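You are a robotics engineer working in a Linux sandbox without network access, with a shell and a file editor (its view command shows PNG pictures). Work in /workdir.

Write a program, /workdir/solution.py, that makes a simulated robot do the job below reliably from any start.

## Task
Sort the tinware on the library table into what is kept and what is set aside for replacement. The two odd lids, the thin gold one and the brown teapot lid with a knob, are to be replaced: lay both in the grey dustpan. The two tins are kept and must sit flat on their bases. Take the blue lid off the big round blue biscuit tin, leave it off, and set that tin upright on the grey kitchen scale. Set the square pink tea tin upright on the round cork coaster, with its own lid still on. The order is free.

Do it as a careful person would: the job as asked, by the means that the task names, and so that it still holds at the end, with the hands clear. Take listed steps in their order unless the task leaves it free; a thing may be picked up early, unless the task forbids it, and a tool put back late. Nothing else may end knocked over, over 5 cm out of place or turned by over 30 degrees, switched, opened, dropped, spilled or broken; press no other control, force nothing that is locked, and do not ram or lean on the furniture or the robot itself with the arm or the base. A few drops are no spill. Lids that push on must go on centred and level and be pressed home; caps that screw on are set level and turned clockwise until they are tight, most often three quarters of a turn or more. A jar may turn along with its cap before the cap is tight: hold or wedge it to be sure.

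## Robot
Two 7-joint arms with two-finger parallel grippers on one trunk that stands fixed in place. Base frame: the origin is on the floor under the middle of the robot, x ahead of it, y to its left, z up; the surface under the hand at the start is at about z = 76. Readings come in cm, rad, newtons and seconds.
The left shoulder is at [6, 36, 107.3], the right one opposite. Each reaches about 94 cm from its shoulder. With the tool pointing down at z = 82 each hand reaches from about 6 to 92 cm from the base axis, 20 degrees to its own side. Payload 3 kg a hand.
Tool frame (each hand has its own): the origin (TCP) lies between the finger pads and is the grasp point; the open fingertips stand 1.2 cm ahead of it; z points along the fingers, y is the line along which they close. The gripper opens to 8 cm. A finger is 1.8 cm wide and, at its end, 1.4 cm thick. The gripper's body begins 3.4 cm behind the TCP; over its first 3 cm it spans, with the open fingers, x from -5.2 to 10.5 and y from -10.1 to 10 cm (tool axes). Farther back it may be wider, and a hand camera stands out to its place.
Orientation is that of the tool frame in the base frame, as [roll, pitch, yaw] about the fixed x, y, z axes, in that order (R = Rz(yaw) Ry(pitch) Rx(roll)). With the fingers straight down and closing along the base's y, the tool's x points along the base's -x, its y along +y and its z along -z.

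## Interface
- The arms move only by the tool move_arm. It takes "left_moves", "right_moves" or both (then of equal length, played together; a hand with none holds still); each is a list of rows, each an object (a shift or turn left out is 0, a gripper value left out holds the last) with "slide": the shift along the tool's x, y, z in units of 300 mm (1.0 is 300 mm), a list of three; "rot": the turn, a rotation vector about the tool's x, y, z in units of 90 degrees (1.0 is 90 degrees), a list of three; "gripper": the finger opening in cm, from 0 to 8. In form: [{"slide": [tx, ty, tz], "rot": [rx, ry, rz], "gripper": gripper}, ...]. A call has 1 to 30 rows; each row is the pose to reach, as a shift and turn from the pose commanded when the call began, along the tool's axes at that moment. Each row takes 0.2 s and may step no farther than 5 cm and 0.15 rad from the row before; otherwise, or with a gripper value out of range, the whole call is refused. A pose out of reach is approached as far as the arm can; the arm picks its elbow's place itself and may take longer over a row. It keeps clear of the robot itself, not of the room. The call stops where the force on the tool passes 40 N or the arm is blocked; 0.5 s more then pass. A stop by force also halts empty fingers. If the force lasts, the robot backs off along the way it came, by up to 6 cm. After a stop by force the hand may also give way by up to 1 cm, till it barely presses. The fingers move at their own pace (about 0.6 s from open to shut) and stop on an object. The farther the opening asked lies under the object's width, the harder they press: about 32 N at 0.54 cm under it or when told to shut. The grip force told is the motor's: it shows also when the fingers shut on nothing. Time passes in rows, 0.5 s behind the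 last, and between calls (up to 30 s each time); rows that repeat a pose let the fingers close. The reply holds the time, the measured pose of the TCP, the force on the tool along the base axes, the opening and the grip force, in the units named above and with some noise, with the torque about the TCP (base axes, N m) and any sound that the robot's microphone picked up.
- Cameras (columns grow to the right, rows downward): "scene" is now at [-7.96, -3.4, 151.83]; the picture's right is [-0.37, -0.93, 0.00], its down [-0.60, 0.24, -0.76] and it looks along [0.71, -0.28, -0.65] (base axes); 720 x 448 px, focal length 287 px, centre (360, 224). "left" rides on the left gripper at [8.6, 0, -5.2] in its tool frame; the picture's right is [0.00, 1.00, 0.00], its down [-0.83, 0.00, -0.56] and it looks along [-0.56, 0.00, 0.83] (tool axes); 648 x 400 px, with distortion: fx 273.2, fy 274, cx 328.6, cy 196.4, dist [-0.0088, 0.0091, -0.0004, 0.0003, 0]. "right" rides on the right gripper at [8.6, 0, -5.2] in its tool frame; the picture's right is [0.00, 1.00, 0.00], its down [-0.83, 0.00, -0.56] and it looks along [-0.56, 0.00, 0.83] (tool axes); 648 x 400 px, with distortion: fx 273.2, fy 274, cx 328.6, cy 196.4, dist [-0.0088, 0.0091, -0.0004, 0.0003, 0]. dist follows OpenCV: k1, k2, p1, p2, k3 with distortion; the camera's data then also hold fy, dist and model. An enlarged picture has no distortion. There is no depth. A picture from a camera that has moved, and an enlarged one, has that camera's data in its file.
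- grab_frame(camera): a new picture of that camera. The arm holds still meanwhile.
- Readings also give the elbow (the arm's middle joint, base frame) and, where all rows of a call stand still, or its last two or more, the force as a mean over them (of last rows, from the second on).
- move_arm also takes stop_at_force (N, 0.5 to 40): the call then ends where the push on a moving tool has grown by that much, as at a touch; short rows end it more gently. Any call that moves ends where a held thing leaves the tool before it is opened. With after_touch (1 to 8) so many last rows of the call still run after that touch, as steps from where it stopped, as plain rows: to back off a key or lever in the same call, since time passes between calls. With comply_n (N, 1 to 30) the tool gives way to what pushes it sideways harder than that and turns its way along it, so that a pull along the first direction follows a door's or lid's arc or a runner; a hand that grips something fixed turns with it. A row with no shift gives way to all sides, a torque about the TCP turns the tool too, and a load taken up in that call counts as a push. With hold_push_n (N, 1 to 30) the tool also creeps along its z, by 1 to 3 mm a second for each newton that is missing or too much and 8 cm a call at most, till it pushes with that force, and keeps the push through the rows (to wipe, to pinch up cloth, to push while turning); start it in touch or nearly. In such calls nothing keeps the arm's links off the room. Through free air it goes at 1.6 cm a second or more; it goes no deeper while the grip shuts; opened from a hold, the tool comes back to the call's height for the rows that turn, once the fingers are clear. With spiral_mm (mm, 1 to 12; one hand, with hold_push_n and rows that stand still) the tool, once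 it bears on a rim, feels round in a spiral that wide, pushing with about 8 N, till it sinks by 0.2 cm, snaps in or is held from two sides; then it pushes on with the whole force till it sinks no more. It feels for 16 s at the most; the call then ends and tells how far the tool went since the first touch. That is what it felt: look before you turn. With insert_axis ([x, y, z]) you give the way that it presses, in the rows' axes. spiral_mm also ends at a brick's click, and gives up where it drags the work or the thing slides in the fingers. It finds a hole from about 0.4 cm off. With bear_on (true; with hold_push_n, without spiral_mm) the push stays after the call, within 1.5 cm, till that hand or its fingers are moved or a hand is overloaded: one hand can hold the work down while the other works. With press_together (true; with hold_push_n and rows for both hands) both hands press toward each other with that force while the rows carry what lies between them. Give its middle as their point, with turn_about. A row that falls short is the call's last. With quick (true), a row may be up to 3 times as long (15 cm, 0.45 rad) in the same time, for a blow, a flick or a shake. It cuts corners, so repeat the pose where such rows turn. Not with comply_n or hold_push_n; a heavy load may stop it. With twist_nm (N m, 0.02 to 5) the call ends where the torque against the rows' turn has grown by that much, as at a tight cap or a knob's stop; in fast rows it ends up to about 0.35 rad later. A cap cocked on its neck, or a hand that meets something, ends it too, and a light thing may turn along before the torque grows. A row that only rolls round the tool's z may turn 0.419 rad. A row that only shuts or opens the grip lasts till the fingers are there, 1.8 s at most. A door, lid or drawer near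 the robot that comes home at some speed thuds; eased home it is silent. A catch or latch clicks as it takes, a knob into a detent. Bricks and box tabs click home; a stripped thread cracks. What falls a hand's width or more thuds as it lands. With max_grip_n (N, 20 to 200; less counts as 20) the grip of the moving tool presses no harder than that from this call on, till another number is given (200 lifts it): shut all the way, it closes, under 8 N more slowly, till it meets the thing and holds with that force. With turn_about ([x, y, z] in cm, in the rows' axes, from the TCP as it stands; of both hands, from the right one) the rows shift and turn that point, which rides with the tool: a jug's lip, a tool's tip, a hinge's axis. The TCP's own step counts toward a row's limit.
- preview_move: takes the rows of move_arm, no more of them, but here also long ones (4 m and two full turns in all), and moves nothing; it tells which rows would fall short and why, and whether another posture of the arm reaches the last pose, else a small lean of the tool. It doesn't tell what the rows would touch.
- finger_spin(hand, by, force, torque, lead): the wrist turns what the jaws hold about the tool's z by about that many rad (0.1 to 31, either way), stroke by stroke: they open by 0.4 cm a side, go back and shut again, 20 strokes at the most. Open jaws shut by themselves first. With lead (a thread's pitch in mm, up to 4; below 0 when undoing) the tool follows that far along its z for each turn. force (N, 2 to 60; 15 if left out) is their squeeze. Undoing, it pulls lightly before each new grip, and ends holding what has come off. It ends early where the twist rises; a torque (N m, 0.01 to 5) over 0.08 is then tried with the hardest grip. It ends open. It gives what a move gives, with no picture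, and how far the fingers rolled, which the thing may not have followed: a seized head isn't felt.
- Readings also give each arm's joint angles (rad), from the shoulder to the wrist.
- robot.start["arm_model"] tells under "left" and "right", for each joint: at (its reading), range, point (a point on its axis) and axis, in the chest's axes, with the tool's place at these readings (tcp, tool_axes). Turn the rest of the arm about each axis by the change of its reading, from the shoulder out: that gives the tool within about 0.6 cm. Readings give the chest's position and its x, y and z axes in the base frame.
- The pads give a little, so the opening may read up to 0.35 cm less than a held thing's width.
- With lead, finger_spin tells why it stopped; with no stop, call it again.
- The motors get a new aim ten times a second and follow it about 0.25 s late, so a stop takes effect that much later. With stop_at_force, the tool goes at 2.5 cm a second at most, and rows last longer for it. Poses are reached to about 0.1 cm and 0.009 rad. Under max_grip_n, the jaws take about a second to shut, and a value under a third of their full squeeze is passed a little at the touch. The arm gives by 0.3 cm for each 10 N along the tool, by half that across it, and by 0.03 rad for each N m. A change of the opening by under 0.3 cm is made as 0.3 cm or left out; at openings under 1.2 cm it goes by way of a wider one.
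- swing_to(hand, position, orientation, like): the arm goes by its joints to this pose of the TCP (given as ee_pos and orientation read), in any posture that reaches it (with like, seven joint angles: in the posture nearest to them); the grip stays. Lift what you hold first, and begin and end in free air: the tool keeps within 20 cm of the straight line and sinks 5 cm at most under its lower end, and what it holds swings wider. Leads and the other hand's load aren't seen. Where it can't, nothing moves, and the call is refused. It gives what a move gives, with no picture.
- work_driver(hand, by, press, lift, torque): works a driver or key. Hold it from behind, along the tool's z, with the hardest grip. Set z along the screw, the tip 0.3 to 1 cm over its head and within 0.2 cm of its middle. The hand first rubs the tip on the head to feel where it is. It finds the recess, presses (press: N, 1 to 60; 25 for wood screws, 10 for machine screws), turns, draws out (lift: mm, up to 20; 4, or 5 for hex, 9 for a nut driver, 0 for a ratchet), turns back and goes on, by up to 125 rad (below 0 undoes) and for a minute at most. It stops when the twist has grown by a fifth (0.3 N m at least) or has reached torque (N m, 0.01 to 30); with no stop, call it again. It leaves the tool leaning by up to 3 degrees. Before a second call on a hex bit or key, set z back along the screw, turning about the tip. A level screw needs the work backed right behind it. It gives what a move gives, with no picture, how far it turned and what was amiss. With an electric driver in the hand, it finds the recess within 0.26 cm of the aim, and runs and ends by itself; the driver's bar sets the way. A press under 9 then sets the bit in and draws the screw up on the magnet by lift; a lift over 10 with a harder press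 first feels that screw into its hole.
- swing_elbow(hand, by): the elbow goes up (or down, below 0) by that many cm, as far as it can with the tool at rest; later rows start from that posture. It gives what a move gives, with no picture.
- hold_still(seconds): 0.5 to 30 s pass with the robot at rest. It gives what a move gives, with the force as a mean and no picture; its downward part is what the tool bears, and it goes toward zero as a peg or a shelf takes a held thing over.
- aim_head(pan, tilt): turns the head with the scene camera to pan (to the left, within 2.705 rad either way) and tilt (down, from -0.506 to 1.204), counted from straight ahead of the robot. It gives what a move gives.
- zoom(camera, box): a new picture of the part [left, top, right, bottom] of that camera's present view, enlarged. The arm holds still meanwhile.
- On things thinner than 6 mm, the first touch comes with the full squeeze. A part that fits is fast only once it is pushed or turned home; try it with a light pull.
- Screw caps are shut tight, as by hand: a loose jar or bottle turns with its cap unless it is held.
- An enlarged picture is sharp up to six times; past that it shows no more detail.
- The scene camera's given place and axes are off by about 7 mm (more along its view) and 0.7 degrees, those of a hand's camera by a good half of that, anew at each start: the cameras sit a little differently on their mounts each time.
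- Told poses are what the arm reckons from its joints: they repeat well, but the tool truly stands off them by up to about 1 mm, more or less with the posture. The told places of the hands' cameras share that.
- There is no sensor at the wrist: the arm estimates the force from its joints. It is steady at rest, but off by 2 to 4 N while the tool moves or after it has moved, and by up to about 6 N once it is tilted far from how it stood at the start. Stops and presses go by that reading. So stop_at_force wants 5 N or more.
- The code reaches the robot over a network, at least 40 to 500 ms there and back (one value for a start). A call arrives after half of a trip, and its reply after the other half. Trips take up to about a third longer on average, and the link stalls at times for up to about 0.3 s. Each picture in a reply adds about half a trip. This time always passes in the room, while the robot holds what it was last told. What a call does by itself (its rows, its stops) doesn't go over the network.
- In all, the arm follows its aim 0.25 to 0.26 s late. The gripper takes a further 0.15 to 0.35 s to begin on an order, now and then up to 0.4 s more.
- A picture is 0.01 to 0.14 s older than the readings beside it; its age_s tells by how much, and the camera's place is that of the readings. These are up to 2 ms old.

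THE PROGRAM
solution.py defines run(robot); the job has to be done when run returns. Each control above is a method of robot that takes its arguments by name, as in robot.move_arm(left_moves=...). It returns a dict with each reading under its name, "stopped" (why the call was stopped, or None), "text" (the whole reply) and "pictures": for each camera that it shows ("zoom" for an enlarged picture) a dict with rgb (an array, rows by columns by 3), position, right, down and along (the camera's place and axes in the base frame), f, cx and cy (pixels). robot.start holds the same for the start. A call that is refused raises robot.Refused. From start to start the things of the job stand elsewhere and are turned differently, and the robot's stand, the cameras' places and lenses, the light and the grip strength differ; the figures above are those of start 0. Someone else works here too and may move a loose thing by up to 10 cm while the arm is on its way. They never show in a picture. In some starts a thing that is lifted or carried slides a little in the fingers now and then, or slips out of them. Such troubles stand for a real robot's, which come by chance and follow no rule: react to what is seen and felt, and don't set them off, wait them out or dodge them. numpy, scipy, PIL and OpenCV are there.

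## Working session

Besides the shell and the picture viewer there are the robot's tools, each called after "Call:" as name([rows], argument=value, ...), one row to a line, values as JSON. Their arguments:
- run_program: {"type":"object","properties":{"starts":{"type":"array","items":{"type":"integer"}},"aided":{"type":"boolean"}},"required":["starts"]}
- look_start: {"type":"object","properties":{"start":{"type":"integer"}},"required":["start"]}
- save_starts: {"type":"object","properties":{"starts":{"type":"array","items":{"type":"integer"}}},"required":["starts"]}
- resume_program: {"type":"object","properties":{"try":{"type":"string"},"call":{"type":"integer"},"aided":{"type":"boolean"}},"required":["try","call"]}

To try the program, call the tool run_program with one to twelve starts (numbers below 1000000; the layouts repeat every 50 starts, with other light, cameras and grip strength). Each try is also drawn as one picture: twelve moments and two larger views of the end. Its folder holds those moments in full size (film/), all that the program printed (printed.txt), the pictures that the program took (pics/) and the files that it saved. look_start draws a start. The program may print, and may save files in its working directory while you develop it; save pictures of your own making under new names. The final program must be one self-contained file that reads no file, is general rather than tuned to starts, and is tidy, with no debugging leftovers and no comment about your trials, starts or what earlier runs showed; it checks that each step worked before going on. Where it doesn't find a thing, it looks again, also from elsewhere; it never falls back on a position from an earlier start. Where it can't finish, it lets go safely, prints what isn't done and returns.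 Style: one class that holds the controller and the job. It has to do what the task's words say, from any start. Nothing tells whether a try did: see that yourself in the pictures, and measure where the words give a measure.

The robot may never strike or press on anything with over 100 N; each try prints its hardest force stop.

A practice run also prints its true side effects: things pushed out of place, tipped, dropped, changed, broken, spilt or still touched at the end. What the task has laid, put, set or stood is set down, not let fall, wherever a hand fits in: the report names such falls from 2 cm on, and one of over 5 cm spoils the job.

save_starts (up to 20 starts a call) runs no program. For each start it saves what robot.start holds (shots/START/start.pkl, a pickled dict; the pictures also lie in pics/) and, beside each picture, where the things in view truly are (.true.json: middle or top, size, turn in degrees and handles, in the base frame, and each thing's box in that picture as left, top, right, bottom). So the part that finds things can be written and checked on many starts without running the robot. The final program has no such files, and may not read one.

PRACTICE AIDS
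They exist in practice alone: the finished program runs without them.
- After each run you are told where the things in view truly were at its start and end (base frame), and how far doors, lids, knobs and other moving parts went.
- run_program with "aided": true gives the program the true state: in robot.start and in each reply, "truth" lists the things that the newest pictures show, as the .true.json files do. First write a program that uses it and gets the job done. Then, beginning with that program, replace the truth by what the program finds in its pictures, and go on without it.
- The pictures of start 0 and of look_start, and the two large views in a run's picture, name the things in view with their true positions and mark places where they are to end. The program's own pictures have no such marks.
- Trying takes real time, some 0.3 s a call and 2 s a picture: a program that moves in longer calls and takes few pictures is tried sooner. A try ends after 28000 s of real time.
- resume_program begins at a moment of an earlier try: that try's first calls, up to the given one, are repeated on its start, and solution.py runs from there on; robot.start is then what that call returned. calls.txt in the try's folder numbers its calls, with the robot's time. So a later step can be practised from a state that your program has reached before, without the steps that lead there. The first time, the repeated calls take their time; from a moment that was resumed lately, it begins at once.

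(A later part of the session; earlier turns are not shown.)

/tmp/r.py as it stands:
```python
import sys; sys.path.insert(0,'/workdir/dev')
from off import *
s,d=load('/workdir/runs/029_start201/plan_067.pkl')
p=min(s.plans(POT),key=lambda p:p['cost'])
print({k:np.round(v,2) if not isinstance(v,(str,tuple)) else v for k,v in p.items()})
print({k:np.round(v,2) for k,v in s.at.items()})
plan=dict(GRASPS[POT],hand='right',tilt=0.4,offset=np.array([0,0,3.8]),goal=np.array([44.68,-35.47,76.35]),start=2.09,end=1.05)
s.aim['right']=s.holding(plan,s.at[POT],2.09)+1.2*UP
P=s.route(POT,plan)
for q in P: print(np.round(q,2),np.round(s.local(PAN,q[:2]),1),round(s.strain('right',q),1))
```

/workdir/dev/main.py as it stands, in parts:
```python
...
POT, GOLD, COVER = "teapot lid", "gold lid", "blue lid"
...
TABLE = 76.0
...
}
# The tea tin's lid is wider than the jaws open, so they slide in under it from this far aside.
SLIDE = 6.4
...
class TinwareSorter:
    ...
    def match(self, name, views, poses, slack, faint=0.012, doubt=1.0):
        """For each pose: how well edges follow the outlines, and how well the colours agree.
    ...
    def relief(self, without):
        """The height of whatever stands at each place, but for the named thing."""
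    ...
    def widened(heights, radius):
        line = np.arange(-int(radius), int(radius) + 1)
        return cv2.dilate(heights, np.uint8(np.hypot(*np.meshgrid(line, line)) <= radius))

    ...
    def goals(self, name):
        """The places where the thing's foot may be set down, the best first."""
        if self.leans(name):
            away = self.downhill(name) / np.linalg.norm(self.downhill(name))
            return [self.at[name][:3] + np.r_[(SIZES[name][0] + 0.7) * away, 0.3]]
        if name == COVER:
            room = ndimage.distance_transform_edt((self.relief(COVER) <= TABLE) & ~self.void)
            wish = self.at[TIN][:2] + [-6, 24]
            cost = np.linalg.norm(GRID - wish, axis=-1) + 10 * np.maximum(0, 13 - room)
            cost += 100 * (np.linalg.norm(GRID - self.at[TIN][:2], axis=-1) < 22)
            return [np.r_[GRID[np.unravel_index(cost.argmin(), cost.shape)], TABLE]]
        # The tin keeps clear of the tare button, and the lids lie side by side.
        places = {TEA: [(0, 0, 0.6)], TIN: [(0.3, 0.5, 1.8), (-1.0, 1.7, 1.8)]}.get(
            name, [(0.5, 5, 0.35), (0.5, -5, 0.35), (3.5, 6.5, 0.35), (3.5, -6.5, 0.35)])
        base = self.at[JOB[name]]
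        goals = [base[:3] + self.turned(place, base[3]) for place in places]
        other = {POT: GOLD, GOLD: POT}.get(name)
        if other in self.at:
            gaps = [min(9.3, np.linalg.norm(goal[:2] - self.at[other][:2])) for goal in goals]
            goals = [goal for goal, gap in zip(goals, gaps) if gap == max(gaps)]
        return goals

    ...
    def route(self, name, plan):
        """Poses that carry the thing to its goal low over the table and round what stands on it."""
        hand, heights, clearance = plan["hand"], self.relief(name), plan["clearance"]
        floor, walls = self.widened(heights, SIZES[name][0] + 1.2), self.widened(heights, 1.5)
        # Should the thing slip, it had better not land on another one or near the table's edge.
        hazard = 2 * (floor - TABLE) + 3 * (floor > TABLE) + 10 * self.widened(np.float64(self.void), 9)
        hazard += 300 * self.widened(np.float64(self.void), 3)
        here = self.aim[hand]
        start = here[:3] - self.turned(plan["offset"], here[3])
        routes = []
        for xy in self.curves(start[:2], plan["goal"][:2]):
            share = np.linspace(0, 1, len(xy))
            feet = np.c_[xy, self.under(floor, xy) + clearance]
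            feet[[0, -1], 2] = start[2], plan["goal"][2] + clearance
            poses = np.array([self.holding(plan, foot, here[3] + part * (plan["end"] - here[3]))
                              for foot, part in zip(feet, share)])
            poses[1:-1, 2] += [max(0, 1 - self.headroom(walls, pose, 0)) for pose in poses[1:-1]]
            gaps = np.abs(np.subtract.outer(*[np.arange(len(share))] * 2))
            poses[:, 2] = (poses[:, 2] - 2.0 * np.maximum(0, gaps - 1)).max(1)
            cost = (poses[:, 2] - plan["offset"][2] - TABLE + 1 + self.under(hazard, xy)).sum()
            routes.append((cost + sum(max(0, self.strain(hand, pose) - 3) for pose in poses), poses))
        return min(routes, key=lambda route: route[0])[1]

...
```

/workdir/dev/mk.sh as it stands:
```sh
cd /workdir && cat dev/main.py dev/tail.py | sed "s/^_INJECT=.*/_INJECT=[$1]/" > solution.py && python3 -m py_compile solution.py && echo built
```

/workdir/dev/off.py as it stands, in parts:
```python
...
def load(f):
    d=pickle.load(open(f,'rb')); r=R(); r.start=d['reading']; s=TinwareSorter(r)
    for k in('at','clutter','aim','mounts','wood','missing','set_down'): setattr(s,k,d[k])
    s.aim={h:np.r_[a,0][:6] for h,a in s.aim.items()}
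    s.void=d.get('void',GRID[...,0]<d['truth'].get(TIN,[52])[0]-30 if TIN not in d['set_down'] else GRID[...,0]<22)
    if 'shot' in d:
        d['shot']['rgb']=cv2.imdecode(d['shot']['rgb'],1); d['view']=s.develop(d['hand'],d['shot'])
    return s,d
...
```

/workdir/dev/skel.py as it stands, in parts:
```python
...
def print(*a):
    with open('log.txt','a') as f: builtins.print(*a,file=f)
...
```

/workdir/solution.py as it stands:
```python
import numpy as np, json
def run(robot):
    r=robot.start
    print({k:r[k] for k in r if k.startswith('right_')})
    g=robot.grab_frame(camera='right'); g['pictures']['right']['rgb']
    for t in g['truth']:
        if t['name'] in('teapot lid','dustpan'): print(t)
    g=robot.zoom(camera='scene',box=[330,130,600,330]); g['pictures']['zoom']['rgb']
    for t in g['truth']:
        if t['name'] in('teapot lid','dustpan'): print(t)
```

Call:
resume_program(try="029_start201", call=79, aided=true)

```text
start 201: the program ran to its end; ended at 176 s after 2 calls; force stops 0; side effects: teapot lid is still touched; picture: runs/030_start201/film.png
truly, at the start (base frame, cm): wax tin lid middle [50.2, 19.0, 85.2], turned -90.0 degrees; dustpan top [39.8, -36.6, 76.5], turned 96.0 degrees; teapot lid middle [64.6, -11.6, 78.0], turned -113.0 degrees; biscuit tin middle [57.0, 20.0, 80.2], turned -90.0 degrees; kitchen scale pan top [89.8, 9.0, 77.8], turned -90.0 degrees; tea tin middle [34.2, 12.1, 81.6], turned 64.0 degrees; coaster middle [59.8, 2.0, 76.3], turned -77.0 degrees; lid middle [57.0, 20.0, 84.8], turned -90.0 degrees; mug middle [69.0, -26.0, 80.7], turned -70.0 degrees; mug middle [74.0, -40.0, 80.7], turned -120.0 degrees; teaspoon middle [59.0, -37.0, 76.7], turned -85.0 degrees; kettle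 lid middle [92.4, -25.6, 97.5], turned to -0.0 degrees (shut 0.0, open 82.0); kettle switch middle [81.7, -28.1, 79.8], turned to 0.0 degrees (shut 0.0, open 14.0); lid middle [34.2, 12.1, 86.7], turned 64.0 degrees; kettle middle [91.6, -28.3, 87.4], turned -105.0 degrees; milk jug middle [85.0, -11.0, 81.0], turned 90.0 degrees
truly, at the end (base frame, cm): wax tin lid middle [34.7, -36.5, 76.8], turned -89.0 degrees; dustpan top [39.8, -36.6, 76.5], turned 96.0 degrees; teapot lid middle [73.0, -12.3, 79.2], turned -113.0 degrees; biscuit tin middle [57.0, 20.0, 80.2], turned -90.0 degrees; kitchen scale pan top [89.8, 9.0, 77.8], turned -90.0 degrees; tea tin middle [34.2, 12.1, 81.6], turned 64.0 degrees; coaster middle [59.8, 2.0, 76.3], turned -77.0 degrees; milk jug middle [85.0, -11.0, 81.0], turned 90.0 degrees; mug middle [69.0, -26.0, 80.7], turned -70.0 degrees; kitchen scale tare button middle [79.4, 3.5, 77.9], slid to -0.0 (shut 0.0, open 0.2); kettle switch middle [81.7, -28.1, 79.8], turned to 0.0 degrees (shut 0.0, open 14.0); kettle base middle [92.5, -25.3, 77.1], turned -105.0 degrees; kettle middle [91.6, -28.3, 87.4], turned -105.0 degrees; kitchen scale middle [88.0, 9.0, 76.9], turned -90.0 degrees; mug middle [74.0, -40.0, 80.7], turned -120.0 degrees; kettle lid middle [92.4, -25.6, 97.5], turned to -0.0 degrees (shut 0.0, open 82.0)
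truly, parts that move: kettle lid turns from 0 (shut) to 82 (open) degrees: -0 at the start, -0 to -0 on the way, -0 at the end; kettle switch turns from 0 (shut) to 14 (open) degrees: 0 at the start, 0 to 0 on the way, 0 at the end; middle table drawer slides from 0 (shut) to 281 (open) mm: 0 at the start, 0 to 0 on the way, 0 at the end; kitchen scale tare button slides from 0 (shut) to 2 (open) mm: -0 at the start, -0 to -0 on the way, -0 at the end; left table drawer slides from 0 (shut) to 281 (open) mm: 0 at the start, 0 to 0 on the way, 0 at the end; right table drawer slides from 0 (shut) to 281 (open) mm: 0 at the start, 0 to 0 on the way, 0 at the end
{'right_ee_pos': [73.08, -12.37, 80.98], 'right_orientation': [3.138, -0.401, -1.046], 'right_contact_force': [-0.7, 0.1, -1.2], 'right_moment': [-0.07, -0.12, -0.14], 'right_width': 1.88, 'right_grip_force': 31.6, 'right_joint angles': [0.295, 0.845, 0.143, 1.51, -0.689, 0.864, -1.232], 'right_elbow': [33.51, -26.49, 122.2]}
{'name': 'dustpan', 'top': [39.8, -36.6, 76.5], 'size': [14.3, 20.2], 'yaw': 96.0}
{'name': 'teapot lid', 'centre': [73.0, -12.3, 79.2], 'size': [8.6, 8.6, 4.0], 'yaw': -113.0, 'tilt': 0, 'foot_top_z': [77.2, 81.2], 'handles': [[73.0, -12.3, 80.7]]}
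{'name': 'dustpan', 'top': [39.8, -36.6, 76.5], 'size': [14.3, 20.2], 'yaw': 96.0}
{'name': 'teapot lid', 'centre': [73.0, -12.3, 79.2], 'size': [8.6, 8.6, 4.0], 'yaw': -113.0, 'tilt': 0, 'foot_top_z': [77.2, 81.2], 'handles': [[73.0, -12.3, 80.7]]}
```

Call:
resume_program(try="029_start201", call=80, aided=true)

```text
start 201: the program ran to its end; ended at 178 s after 2 calls; force stops 0; side effects: none; picture: runs/031_start201/film.png
truly, at the start (base frame, cm): wax tin lid middle [50.2, 19.0, 85.2], turned -90.0 degrees; dustpan top [39.8, -36.6, 76.5], turned 96.0 degrees; teapot lid middle [64.6, -11.6, 78.0], turned -113.0 degrees; biscuit tin middle [57.0, 20.0, 80.2], turned -90.0 degrees; kitchen scale pan top [89.8, 9.0, 77.8], turned -90.0 degrees; tea tin middle [34.2, 12.1, 81.6], turned 64.0 degrees; coaster middle [59.8, 2.0, 76.3], turned -77.0 degrees; lid middle [57.0, 20.0, 84.8], turned -90.0 degrees; mug middle [69.0, -26.0, 80.7], turned -70.0 degrees; mug middle [74.0, -40.0, 80.7], turned -120.0 degrees; teaspoon middle [59.0, -37.0, 76.7], turned -85.0 degrees; kettle lid middle [92.4, -25.6, 97.5], turned to -0.0 degrees (shut 0.0, open 82.0); kettle switch middle [81.7, -28.1, 79.8], turned to 0.0 degrees (shut 0.0, open 14.0); lid middle [34.2, 12.1, 86.7], turned 64.0 degrees; kettle middle [91.6, -28.3, 87.4], turned -105.0 degrees; milk jug middle [85.0, -11.0, 81.0], turned 90.0 degrees
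truly, at the end (base frame, cm): wax tin lid middle [34.7, -36.5, 76.8], turned -89.0 degrees; dustpan top [39.8, -36.6, 76.5], turned 96.0 degrees; teapot lid middle [58.6, -8.2, 78.0], turned -120.0 degrees; biscuit tin middle [57.0, 20.0, 80.2], turned -90.0 degrees; kitchen scale pan top [89.8, 9.0, 77.8], turned -90.0 degrees; tea tin middle [34.2, 12.1, 81.6], turned 64.0 degrees; coaster middle [59.8, 2.0, 76.3], turned -77.0 degrees; middle table drawer middle [46.1, 0.0, 65.3], slid to 0.0 (shut 0.0, open 28.1); mug middle [69.0, -26.0, 80.7], turned -70.0 degrees; lid middle [57.0, 20.0, 84.8], turned -90.0 degrees; lid middle [34.2, 12.1, 86.7], turned 64.0 degrees; milk jug middle [85.0, -11.0, 81.0], turned 90.0 degrees; teaspoon middle [59.0, -37.0, 76.7], turned -85.0 degrees; dustpan middle [40.2, -40.4, 79.2], turned 96.0 degrees; mug middle [74.0, -40.0, 80.7], turned -120.0 degrees; kitchen scale middle [88.0, 9.0, 76.9], turned -90.0 degrees
truly, parts that move: kettle lid turns from 0 (shut) to 82 (open) degrees: -0 at the start, -0 to -0 on the way, -0 at the end; kettle switch turns from 0 (shut) to 14 (open) degrees: 0 at the start, 0 to 0 on the way, 0 at the end; middle table drawer slides from 0 (shut) to 281 (open) mm: 0 at the start, 0 to 0 on the way, 0 at the end
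{'right_ee_pos': [53.67, -7.4, 81.55], 'right_orientation': [-3.138, -0.396, -1.426], 'right_contact_force': [-0.8, 1.1, 0.5], 'right_moment': [-0.12, -0.19, 0.02], 'right_width': 0.0, 'right_grip_force': 24.6, 'right_joint angles': [0.447, 0.532, 0.18, 2.023, -0.595, 0.874, -0.654], 'right_elbow': [26.11, -24.69, 130.4]}
{'name': 'dustpan', 'top': [39.8, -36.6, 76.5], 'size': [14.3, 20.2], 'yaw': 96.0}
{'name': 'teapot lid', 'centre': [58.6, -8.2, 78.0], 'size': [8.6, 8.6, 4.0], 'yaw': -120.0, 'tilt': 0, 'foot_top_z': [76.0, 80.0], 'handles': [[58.6, -8.2, 79.6]]}
{'name': 'dustpan', 'centre': [40.2, -40.4, 79.2], 'size': [34.3, 24.5, 6.4], 'yaw': 96.0, 'tilt': 0, 'foot_top_z': [76.0, 82.4], 'handles': [[41.5, -52.2, 80.9]]}
{'name': 'dustpan', 'top': [39.8, -36.6, 76.5], 'size': [14.3, 20.2], 'yaw': 96.0}
{'name': 'teapot lid', 'centre': [58.6, -8.2, 78.0], 'size': [8.6, 8.6, 4.0], 'yaw': -120.0, 'tilt': 0, 'foot_top_z': [76.0, 80.0], 'handles': [[58.6, -8.2, 79.6]]}
{'name': 'dustpan', 'centre': [40.2, -40.4, 79.2], 'size': [34.3, 24.5, 6.4], 'yaw': 96.0, 'tilt': 0, 'foot_top_z': [76.0, 82.4], 'handles': [[41.5, -52.2, 80.9]]}
```

```bash
cd /workdir && grep -n -A12 "plan blue lid" runs/029_start203/log.txt | cut -c1-260; grep -n "moved" runs/029_start203/log.txt; grep -h "plan blue lid" runs/029_*/log.txt | cut -c1-140
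```

```text
19:plan blue lid {'hand': 'left', 'tilt': 0.0, 'offset': [0.0, 0.0, 3.2], 'goal': [57.0, 38.0, 76.0], 'start': -0.26, 'end': -0.26, 'entry': 0.0, 'exit': 0.0, 'cost': 0.28, 'cramped': 0.0}
20-  touch -0.14
21-  approach True ([-0.04, -0.03, 0.0],) shows 0.93 0.90 0.73 call 78
22-  in_hand True w 1.94 f 39.7 [0.0, 0.0, 3.2]   call 80
23-  route 13 top 10.7
24-  in_hand True w 1.94 f 39.9 [0.0, 0.0, 3.2]   call 81
25-  touch -0.06
26-survey t=210 call 89 tea tin 0.90, biscuit tin 0.92, blue lid 0.92, dustpan 0.71, scale 0.80, gold lid 0.91, teapot lid 0.93, coaster 0.90 
27-plan biscuit tin {'hand': 'left', 'tilt': 0.0, 'offset': [0.0, -9.47, 6.2], 'goal': [84.71, 4.63, 77.8], 'start': -1.83, 'end': -1.83, 'entry': 0.0, 'exit': 0.0, 'cost': 2.63, 'cramped': 0.0}
28-  approach True ([-0.12, 0.0, 0.0],) shows 0.89 0.84 0.68 call 98
29-  in_hand True w 0.46 f 40.1 [0.4, -9.46, 6.4] ([-0.13, -0.09, 0.12], 'tilt', 1.0) shows 0.68 call 101
30-  route 19 top 5.8
31-  in_hand True w 0.46 f 39.3 [0.4, -9.46, 6.4] ([-0.07, -0.11, 0.13], 'tilt', 1.0) shows 0.68 call 103
plan blue lid {'hand': 'left', 'tilt': 0.0, 'offset': [0.0, 0.0, 3.2], 'goal': [46.0, 44.0, 76.0], 'start': -0.26, 'end': -0.26, 'entry': 0.
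plan blue lid {'hand': 'left', 'tilt': 0.0, 'offset': [0.0, 0.0, 3.2], 'goal': [51.0, 44.0, 76.0], 'start': -0.26, 'end': -0.26, 'entry': 0.
plan blue lid {'hand': 'left', 'tilt': 0.0, 'offset': [0.0, 0.0, 3.2], 'goal': [57.0, 38.0, 76.0], 'start': -0.26, 'end': -0.26, 'entry': 0.
plan blue lid {'hand': 'left', 'tilt': 0.0, 'offset': [0.0, 0.0, 3.2], 'goal': [46.0, 44.0, 76.0], 'start': -0.26, 'end': -0.26, 'entry': 0.
plan blue lid {'hand': 'left', 'tilt': 0.0, 'offset': [0.0, 0.0, 3.2], 'goal': [41.0, 44.0, 76.0], 'start': -0.26, 'end': -0.26, 'entry': 0.
plan blue lid {'hand': 'left', 'tilt': 0.0, 'offset': [0.0, 0.0, 3.2], 'goal': [51.0, 44.0, 76.0], 'start': -0.26, 'end': -0.26, 'entry': 0.
plan blue lid {'hand': 'left', 'tilt': 0.0, 'offset': [0.0, 0.0, 3.2], 'goal': [46.0, 39.0, 76.0], 'start': -0.26, 'end': -0.26, 'entry': 0.
plan blue lid {'hand': 'left', 'tilt': 0.0, 'offset': [0.0, 0.0, 3.2], 'goal': [51.0, 54.0, 76.0], 'start': 0.0, 'end': 0.0, 'entry': 0.0, '
plan blue lid {'hand': 'left', 'tilt': 0.0, 'offset': [0.0, 0.0, 3.2], 'goal': [51.0, 44.0, 76.0], 'start': -0.26, 'end': -0.26, 'entry': 0.
plan blue lid {'hand': 'left', 'tilt': 0.0, 'offset': [0.0, 0.0, 3.2], 'goal': [51.0, 44.0, 76.0], 'start': -0.26, 'end': -0.26, 'entry': 0.
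plan blue lid {'hand': 'left', 'tilt': 0.0, 'offset': [0.0, 0.0, 3.2], 'goal': [46.0, 44.0, 76.0], 'start': -0.26, 'end': -0.26, 'entry': 0.
plan blue lid {'hand': 'left', 'tilt': 0.0, 'offset': [0.0, 0.0, 3.2], 'goal': [46.0, 44.0, 76.0], 'start': -0.26, 'end': -0.26, 'entry': 0.
```

```bash
cd /workdir && python3 - <<'EOF'
import glob,re,collections
# how far off the expected height lids touched down, over all logged runs
for name in ('gold lid','teapot lid','blue lid'):
    vals=[]
    for f in sorted(glob.glob('runs/02[0-9]_*/log.txt')):
        L=open(f).read().split('\n'); cur=None; tilt=0; held=False
        for l in L:
            m=re.match(r"plan (.+?) \{.*'tilt': ([-\d.]+)",l)
            if m: cur=m.group(1); tilt=float(m.group(2)); held=False
            if 'route' in l: held=True
            if cur==name and held and l.startswith('  touch'):
                vals.append((float(l.split()[1]),tilt,f[5:18])); held=False
    v=sorted(vals)
    print(name,len(v),'tilted',[x for x in v if x[1]],'top',v[-6:])
EOF
```

```text
gold lid 62 tilted [] top [(0.15, 0.0, '029_start212/'), (0.17, 0.0, '021_start2/lo'), (0.17, 0.0, '025_start64/l'), (0.2, 0.0, '025_start110/'), (4.4, 0.0, '025_start52/l'), (7.63, 0.0, '025_start60/l')]
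teapot lid 64 tilted [(-0.17, -0.4, '027_start154/'), (0.01, 0.4, '025_start107/'), (0.02, -0.4, '028_start155/'), (0.02, -0.4, '029_start218/'), (0.02, 0.4, '023_start57/l'), (0.02, 0.4, '026_start102/'), (0.03, -0.4, '021_start10/l'), (0.03, 0.4, '021_start14/l'), (0.04, -0.4, '028_start152/'), (0.05, 0.4, '027_start152/'), (0.06, 0.4, '027_start157/'), (0.06, 0.4, '028_start157/'), (0.07, -0.4, '023_start68/l'), (0.07, -0.4, '029_start208/'), (0.07, 0.4, '021_start2/lo'), (0.08, -0.4, '023_start54/l'), (0.09, -0.4, '023_start63/l'), (0.09, 0.4, '025_start64/l'), (0.14, -0.4, '025_start67/l'), (0.2, -0.4, '025_start58/l'), (0.43, 0.4, '022_start11/l'), (0.46, -0.4, '027_start159/'), (0.6, -0.4, '025_start117/'), (0.66, 0.4, '029_start201/'), (1.13, 0.4, '029_start201/'), (1.48, -0.4, '027_start164/'), (1.52, 0.4, '029_start201/')] top [(0.66, 0.4, '029_start201/'), (1.13, 0.4, '029_start201/'), (1.3, 0.0, '025_start52/l'), (1.43, 0.0, '027_start153/'), (1.48, -0.4, '027_start164/'), (1.52, 0.4, '029_start201/')]
blue lid 54 tilted [] top [(0.3, 0.0, '025_start55/l'), (0.31, 0.0, '021_start9/lo'), (0.36, 0.0, '022_start11/l'), (0.46, 0.0, '025_start58/l'), (0.5, 0.0, '022_start15/l'), (0.53, 0.0, '029_start215/')]
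```

```bash
cd /workdir && ls runs/029_start203/*.pkl | head -30; python3 - <<'EOF'
import sys; sys.path.insert(0,'/workdir/dev')
from off import *
import glob
f=[x for x in sorted(glob.glob('runs/029_start203/plan_*.pkl')) if pickle.load(open(x,'rb'))['name']==COVER][0]
s,d=load(f); print(f,{k:np.round(v,1).tolist() for k,v in s.at.items()}); print(s.goals(COVER))
im=np.uint8(np.clip((s.relief(COVER)-TABLE)*12+40*(s.relief(COVER)>TABLE),0,255)); im=cv2.cvtColor(im,cv2.COLOR_GRAY2BGR); im[s.void]=(120,0,0)
g=s.goals(COVER)[0]; cv2.circle(im,(int(g[1]+75),int(g[0]-10)),10,(0,255,0),1)
im=cv2.resize(im[::-1,::-1],None,fx=4,fy=4,interpolation=cv2.INTER_NEAREST)
Z=sorted(glob.glob('runs/029_start203/pics/*_zoom.png')); z=cv2.imread(Z[6]); z=cv2.resize(z,(int(z.shape[1]*404/z.shape[0]),404))
cv2.imwrite('/tmp/a.png',np.hstack([im,z]))
EOF
```

```text
runs/029_start203/plan_022.pkl
runs/029_start203/plan_046.pkl
runs/029_start203/plan_067.pkl
runs/029_start203/plan_089.pkl
runs/029_start203/plan_127.pkl
runs/029_start203/view_026.pkl
runs/029_start203/view_028.pkl
runs/029_start203/view_033.pkl
runs/029_start203/view_036.pkl
runs/029_start203/view_038.pkl
runs/029_start203/view_050.pkl
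runs/029_start203/view_052.pkl
runs/029_start203/view_055.pkl
runs/029_start203/view_071.pkl
runs/029_start203/view_073.pkl
runs/029_start203/view_078.pkl
runs/029_start203/view_093.pkl
runs/029_start203/view_095.pkl
runs/029_start203/view_098.pkl
runs/029_start203/view_101.pkl
runs/029_start203/view_103.pkl
runs/029_start203/view_105.pkl
runs/029_start203/view_107.pkl
runs/029_start203/view_109.pkl
runs/029_start203/view_111.pkl
runs/029_start203/view_113.pkl
runs/029_start203/view_115.pkl
runs/029_start203/view_117.pkl
runs/029_start203/view_119.pkl
runs/029_start203/view_131.pkl
runs/029_start203/plan_067.pkl {'tea tin': [34.9, -4.9, 76.0, 0.1, 0.0, 0.0], 'biscuit tin': [51.9, 14.9, 76.0, 0.0, 0.0, 0.0], 'blue lid': [52.0, 14.9, 83.1, 0.0, 0.0, 0.0], 'dustpan': [38.2, -36.7, 76.0, 4.7, 0.0, 0.0], 'scale': [84.4, 4.1, 76.0, -0.0, 0.0, 0.0], 'gold lid': [43.0, -36.8, 76.4, 0.3, 0.0, 0.0], 'teapot lid': [33.4, -36.9, 76.4, -0.8, 0.0, 0.0], 'coaster': [59.7, -2.1, 76.0, 0.0, 0.0, 0.0]}
[array([57., 38., 76.])]
```

View /tmp/a.png

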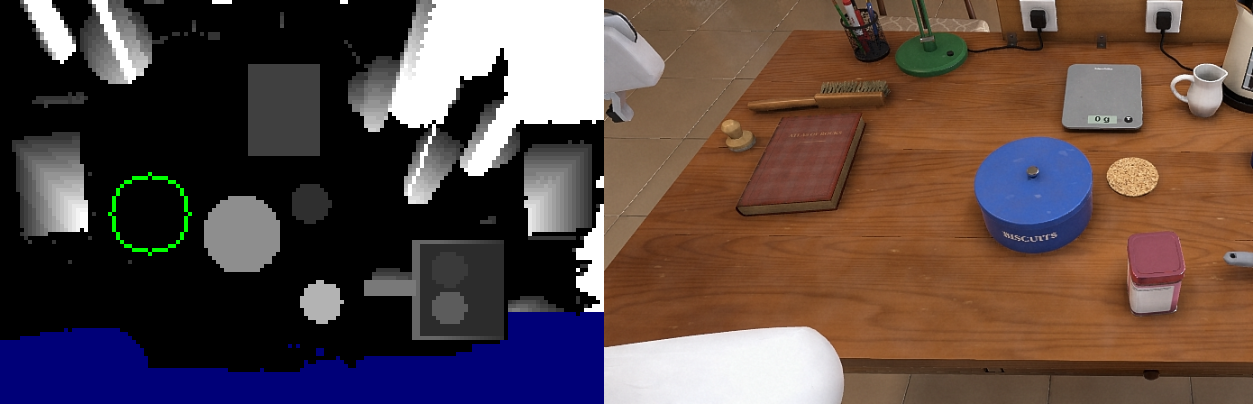

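```bash
cd /workdir && cp dev/main.py dev/main_029.py && python3 - <<'EOF'
p='dev/main.py'; s=open(p).read()
def rep(a,b):
    global s
    assert s.count(a)==1,a
    s=s.replace(a,b)
rep("""            room = ndimage.distance_transform_edt((self.relief(COVER) <= TABLE) & ~self.void)
""","""            bare = ndimage.median_filter(self.relief(COVER), 3) <= TABLE
            room = ndimage.distance_transform_edt(bare & ~self.void)
""")
rep("""# The tea tin's lid is wider than""","""# The small lids can sag or tilt in the fingers unfelt, so they pass over other things this much higher.
BERTHS = {GOLD: 0.7, POT: 1.5}
# The tea tin's lid is wider than""")
rep("""        hazard += 300 * self.widened(np.float64(self.void), 3)
""","""        hazard += 300 * self.widened(np.float64(self.void), 3)
        floor += BERTHS.get(name, 0) * (floor > TABLE)
""")
open(p,'w').write(s)
EOF
python3 /tmp/r.py | tail -16; awk 'length>120' dev/main.py | wc -l
```

```text
[48.04 -8.48 81.    1.61  0.4   0.  ] [ 27.  -11.3] 0.3
[46.44 -9.67 81.    1.57  0.4   0.  ] [26.  -9.5] 0.3
[ 45.21 -11.24  81.     1.53   0.4    0.  ] [24.5 -8.1] 0.3
[ 44.37 -13.05  81.     1.5    0.4    0.  ] [22.8 -7.1] 0.2
[ 43.83 -14.97  81.     1.46   0.4    0.  ] [21.  -6.4] 0.2
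[ 43.52 -16.95  82.9    1.42   0.4    0.  ] [19.  -5.8] 0.2
[ 43.36 -18.94  82.9    1.38   0.4    0.  ] [17.1 -5.5] 0.2
[ 43.33 -20.94  82.9    1.35   0.4    0.  ] [15.1 -5.2] 0.2
[ 43.38 -22.94  82.9    1.31   0.4    0.  ] [13.1 -5.1] 0.2
[ 43.5  -24.94  82.9    1.27   0.4    0.  ] [11.1 -5. ] 0.2
[ 43.67 -26.93  82.9    1.24   0.4    0.  ] [ 9.1 -4.9] 0.3
[ 43.87 -28.92  82.9    1.2    0.4    0.  ] [ 7.1 -4.9] 0.3
[ 44.1  -30.91  82.9    1.16   0.4    0.  ] [ 5.1 -4.9] 0.3
[ 44.35 -32.89  82.9    1.12   0.4    0.  ] [ 3.1 -5. ] 0.3
[ 44.6  -34.87  82.9    1.09   0.4    0.  ] [ 1.1 -5. ] 0.3
[ 44.68 -35.47  82.9    1.05   0.4    0.  ] [ 0.5 -5. ] 0.3
0
```

```bash
cd /workdir && sh dev/mk.sh && grep -n "^_INJECT" solution.py && python3 -c "import solution"
```

```text
built
993:_INJECT=[]
```

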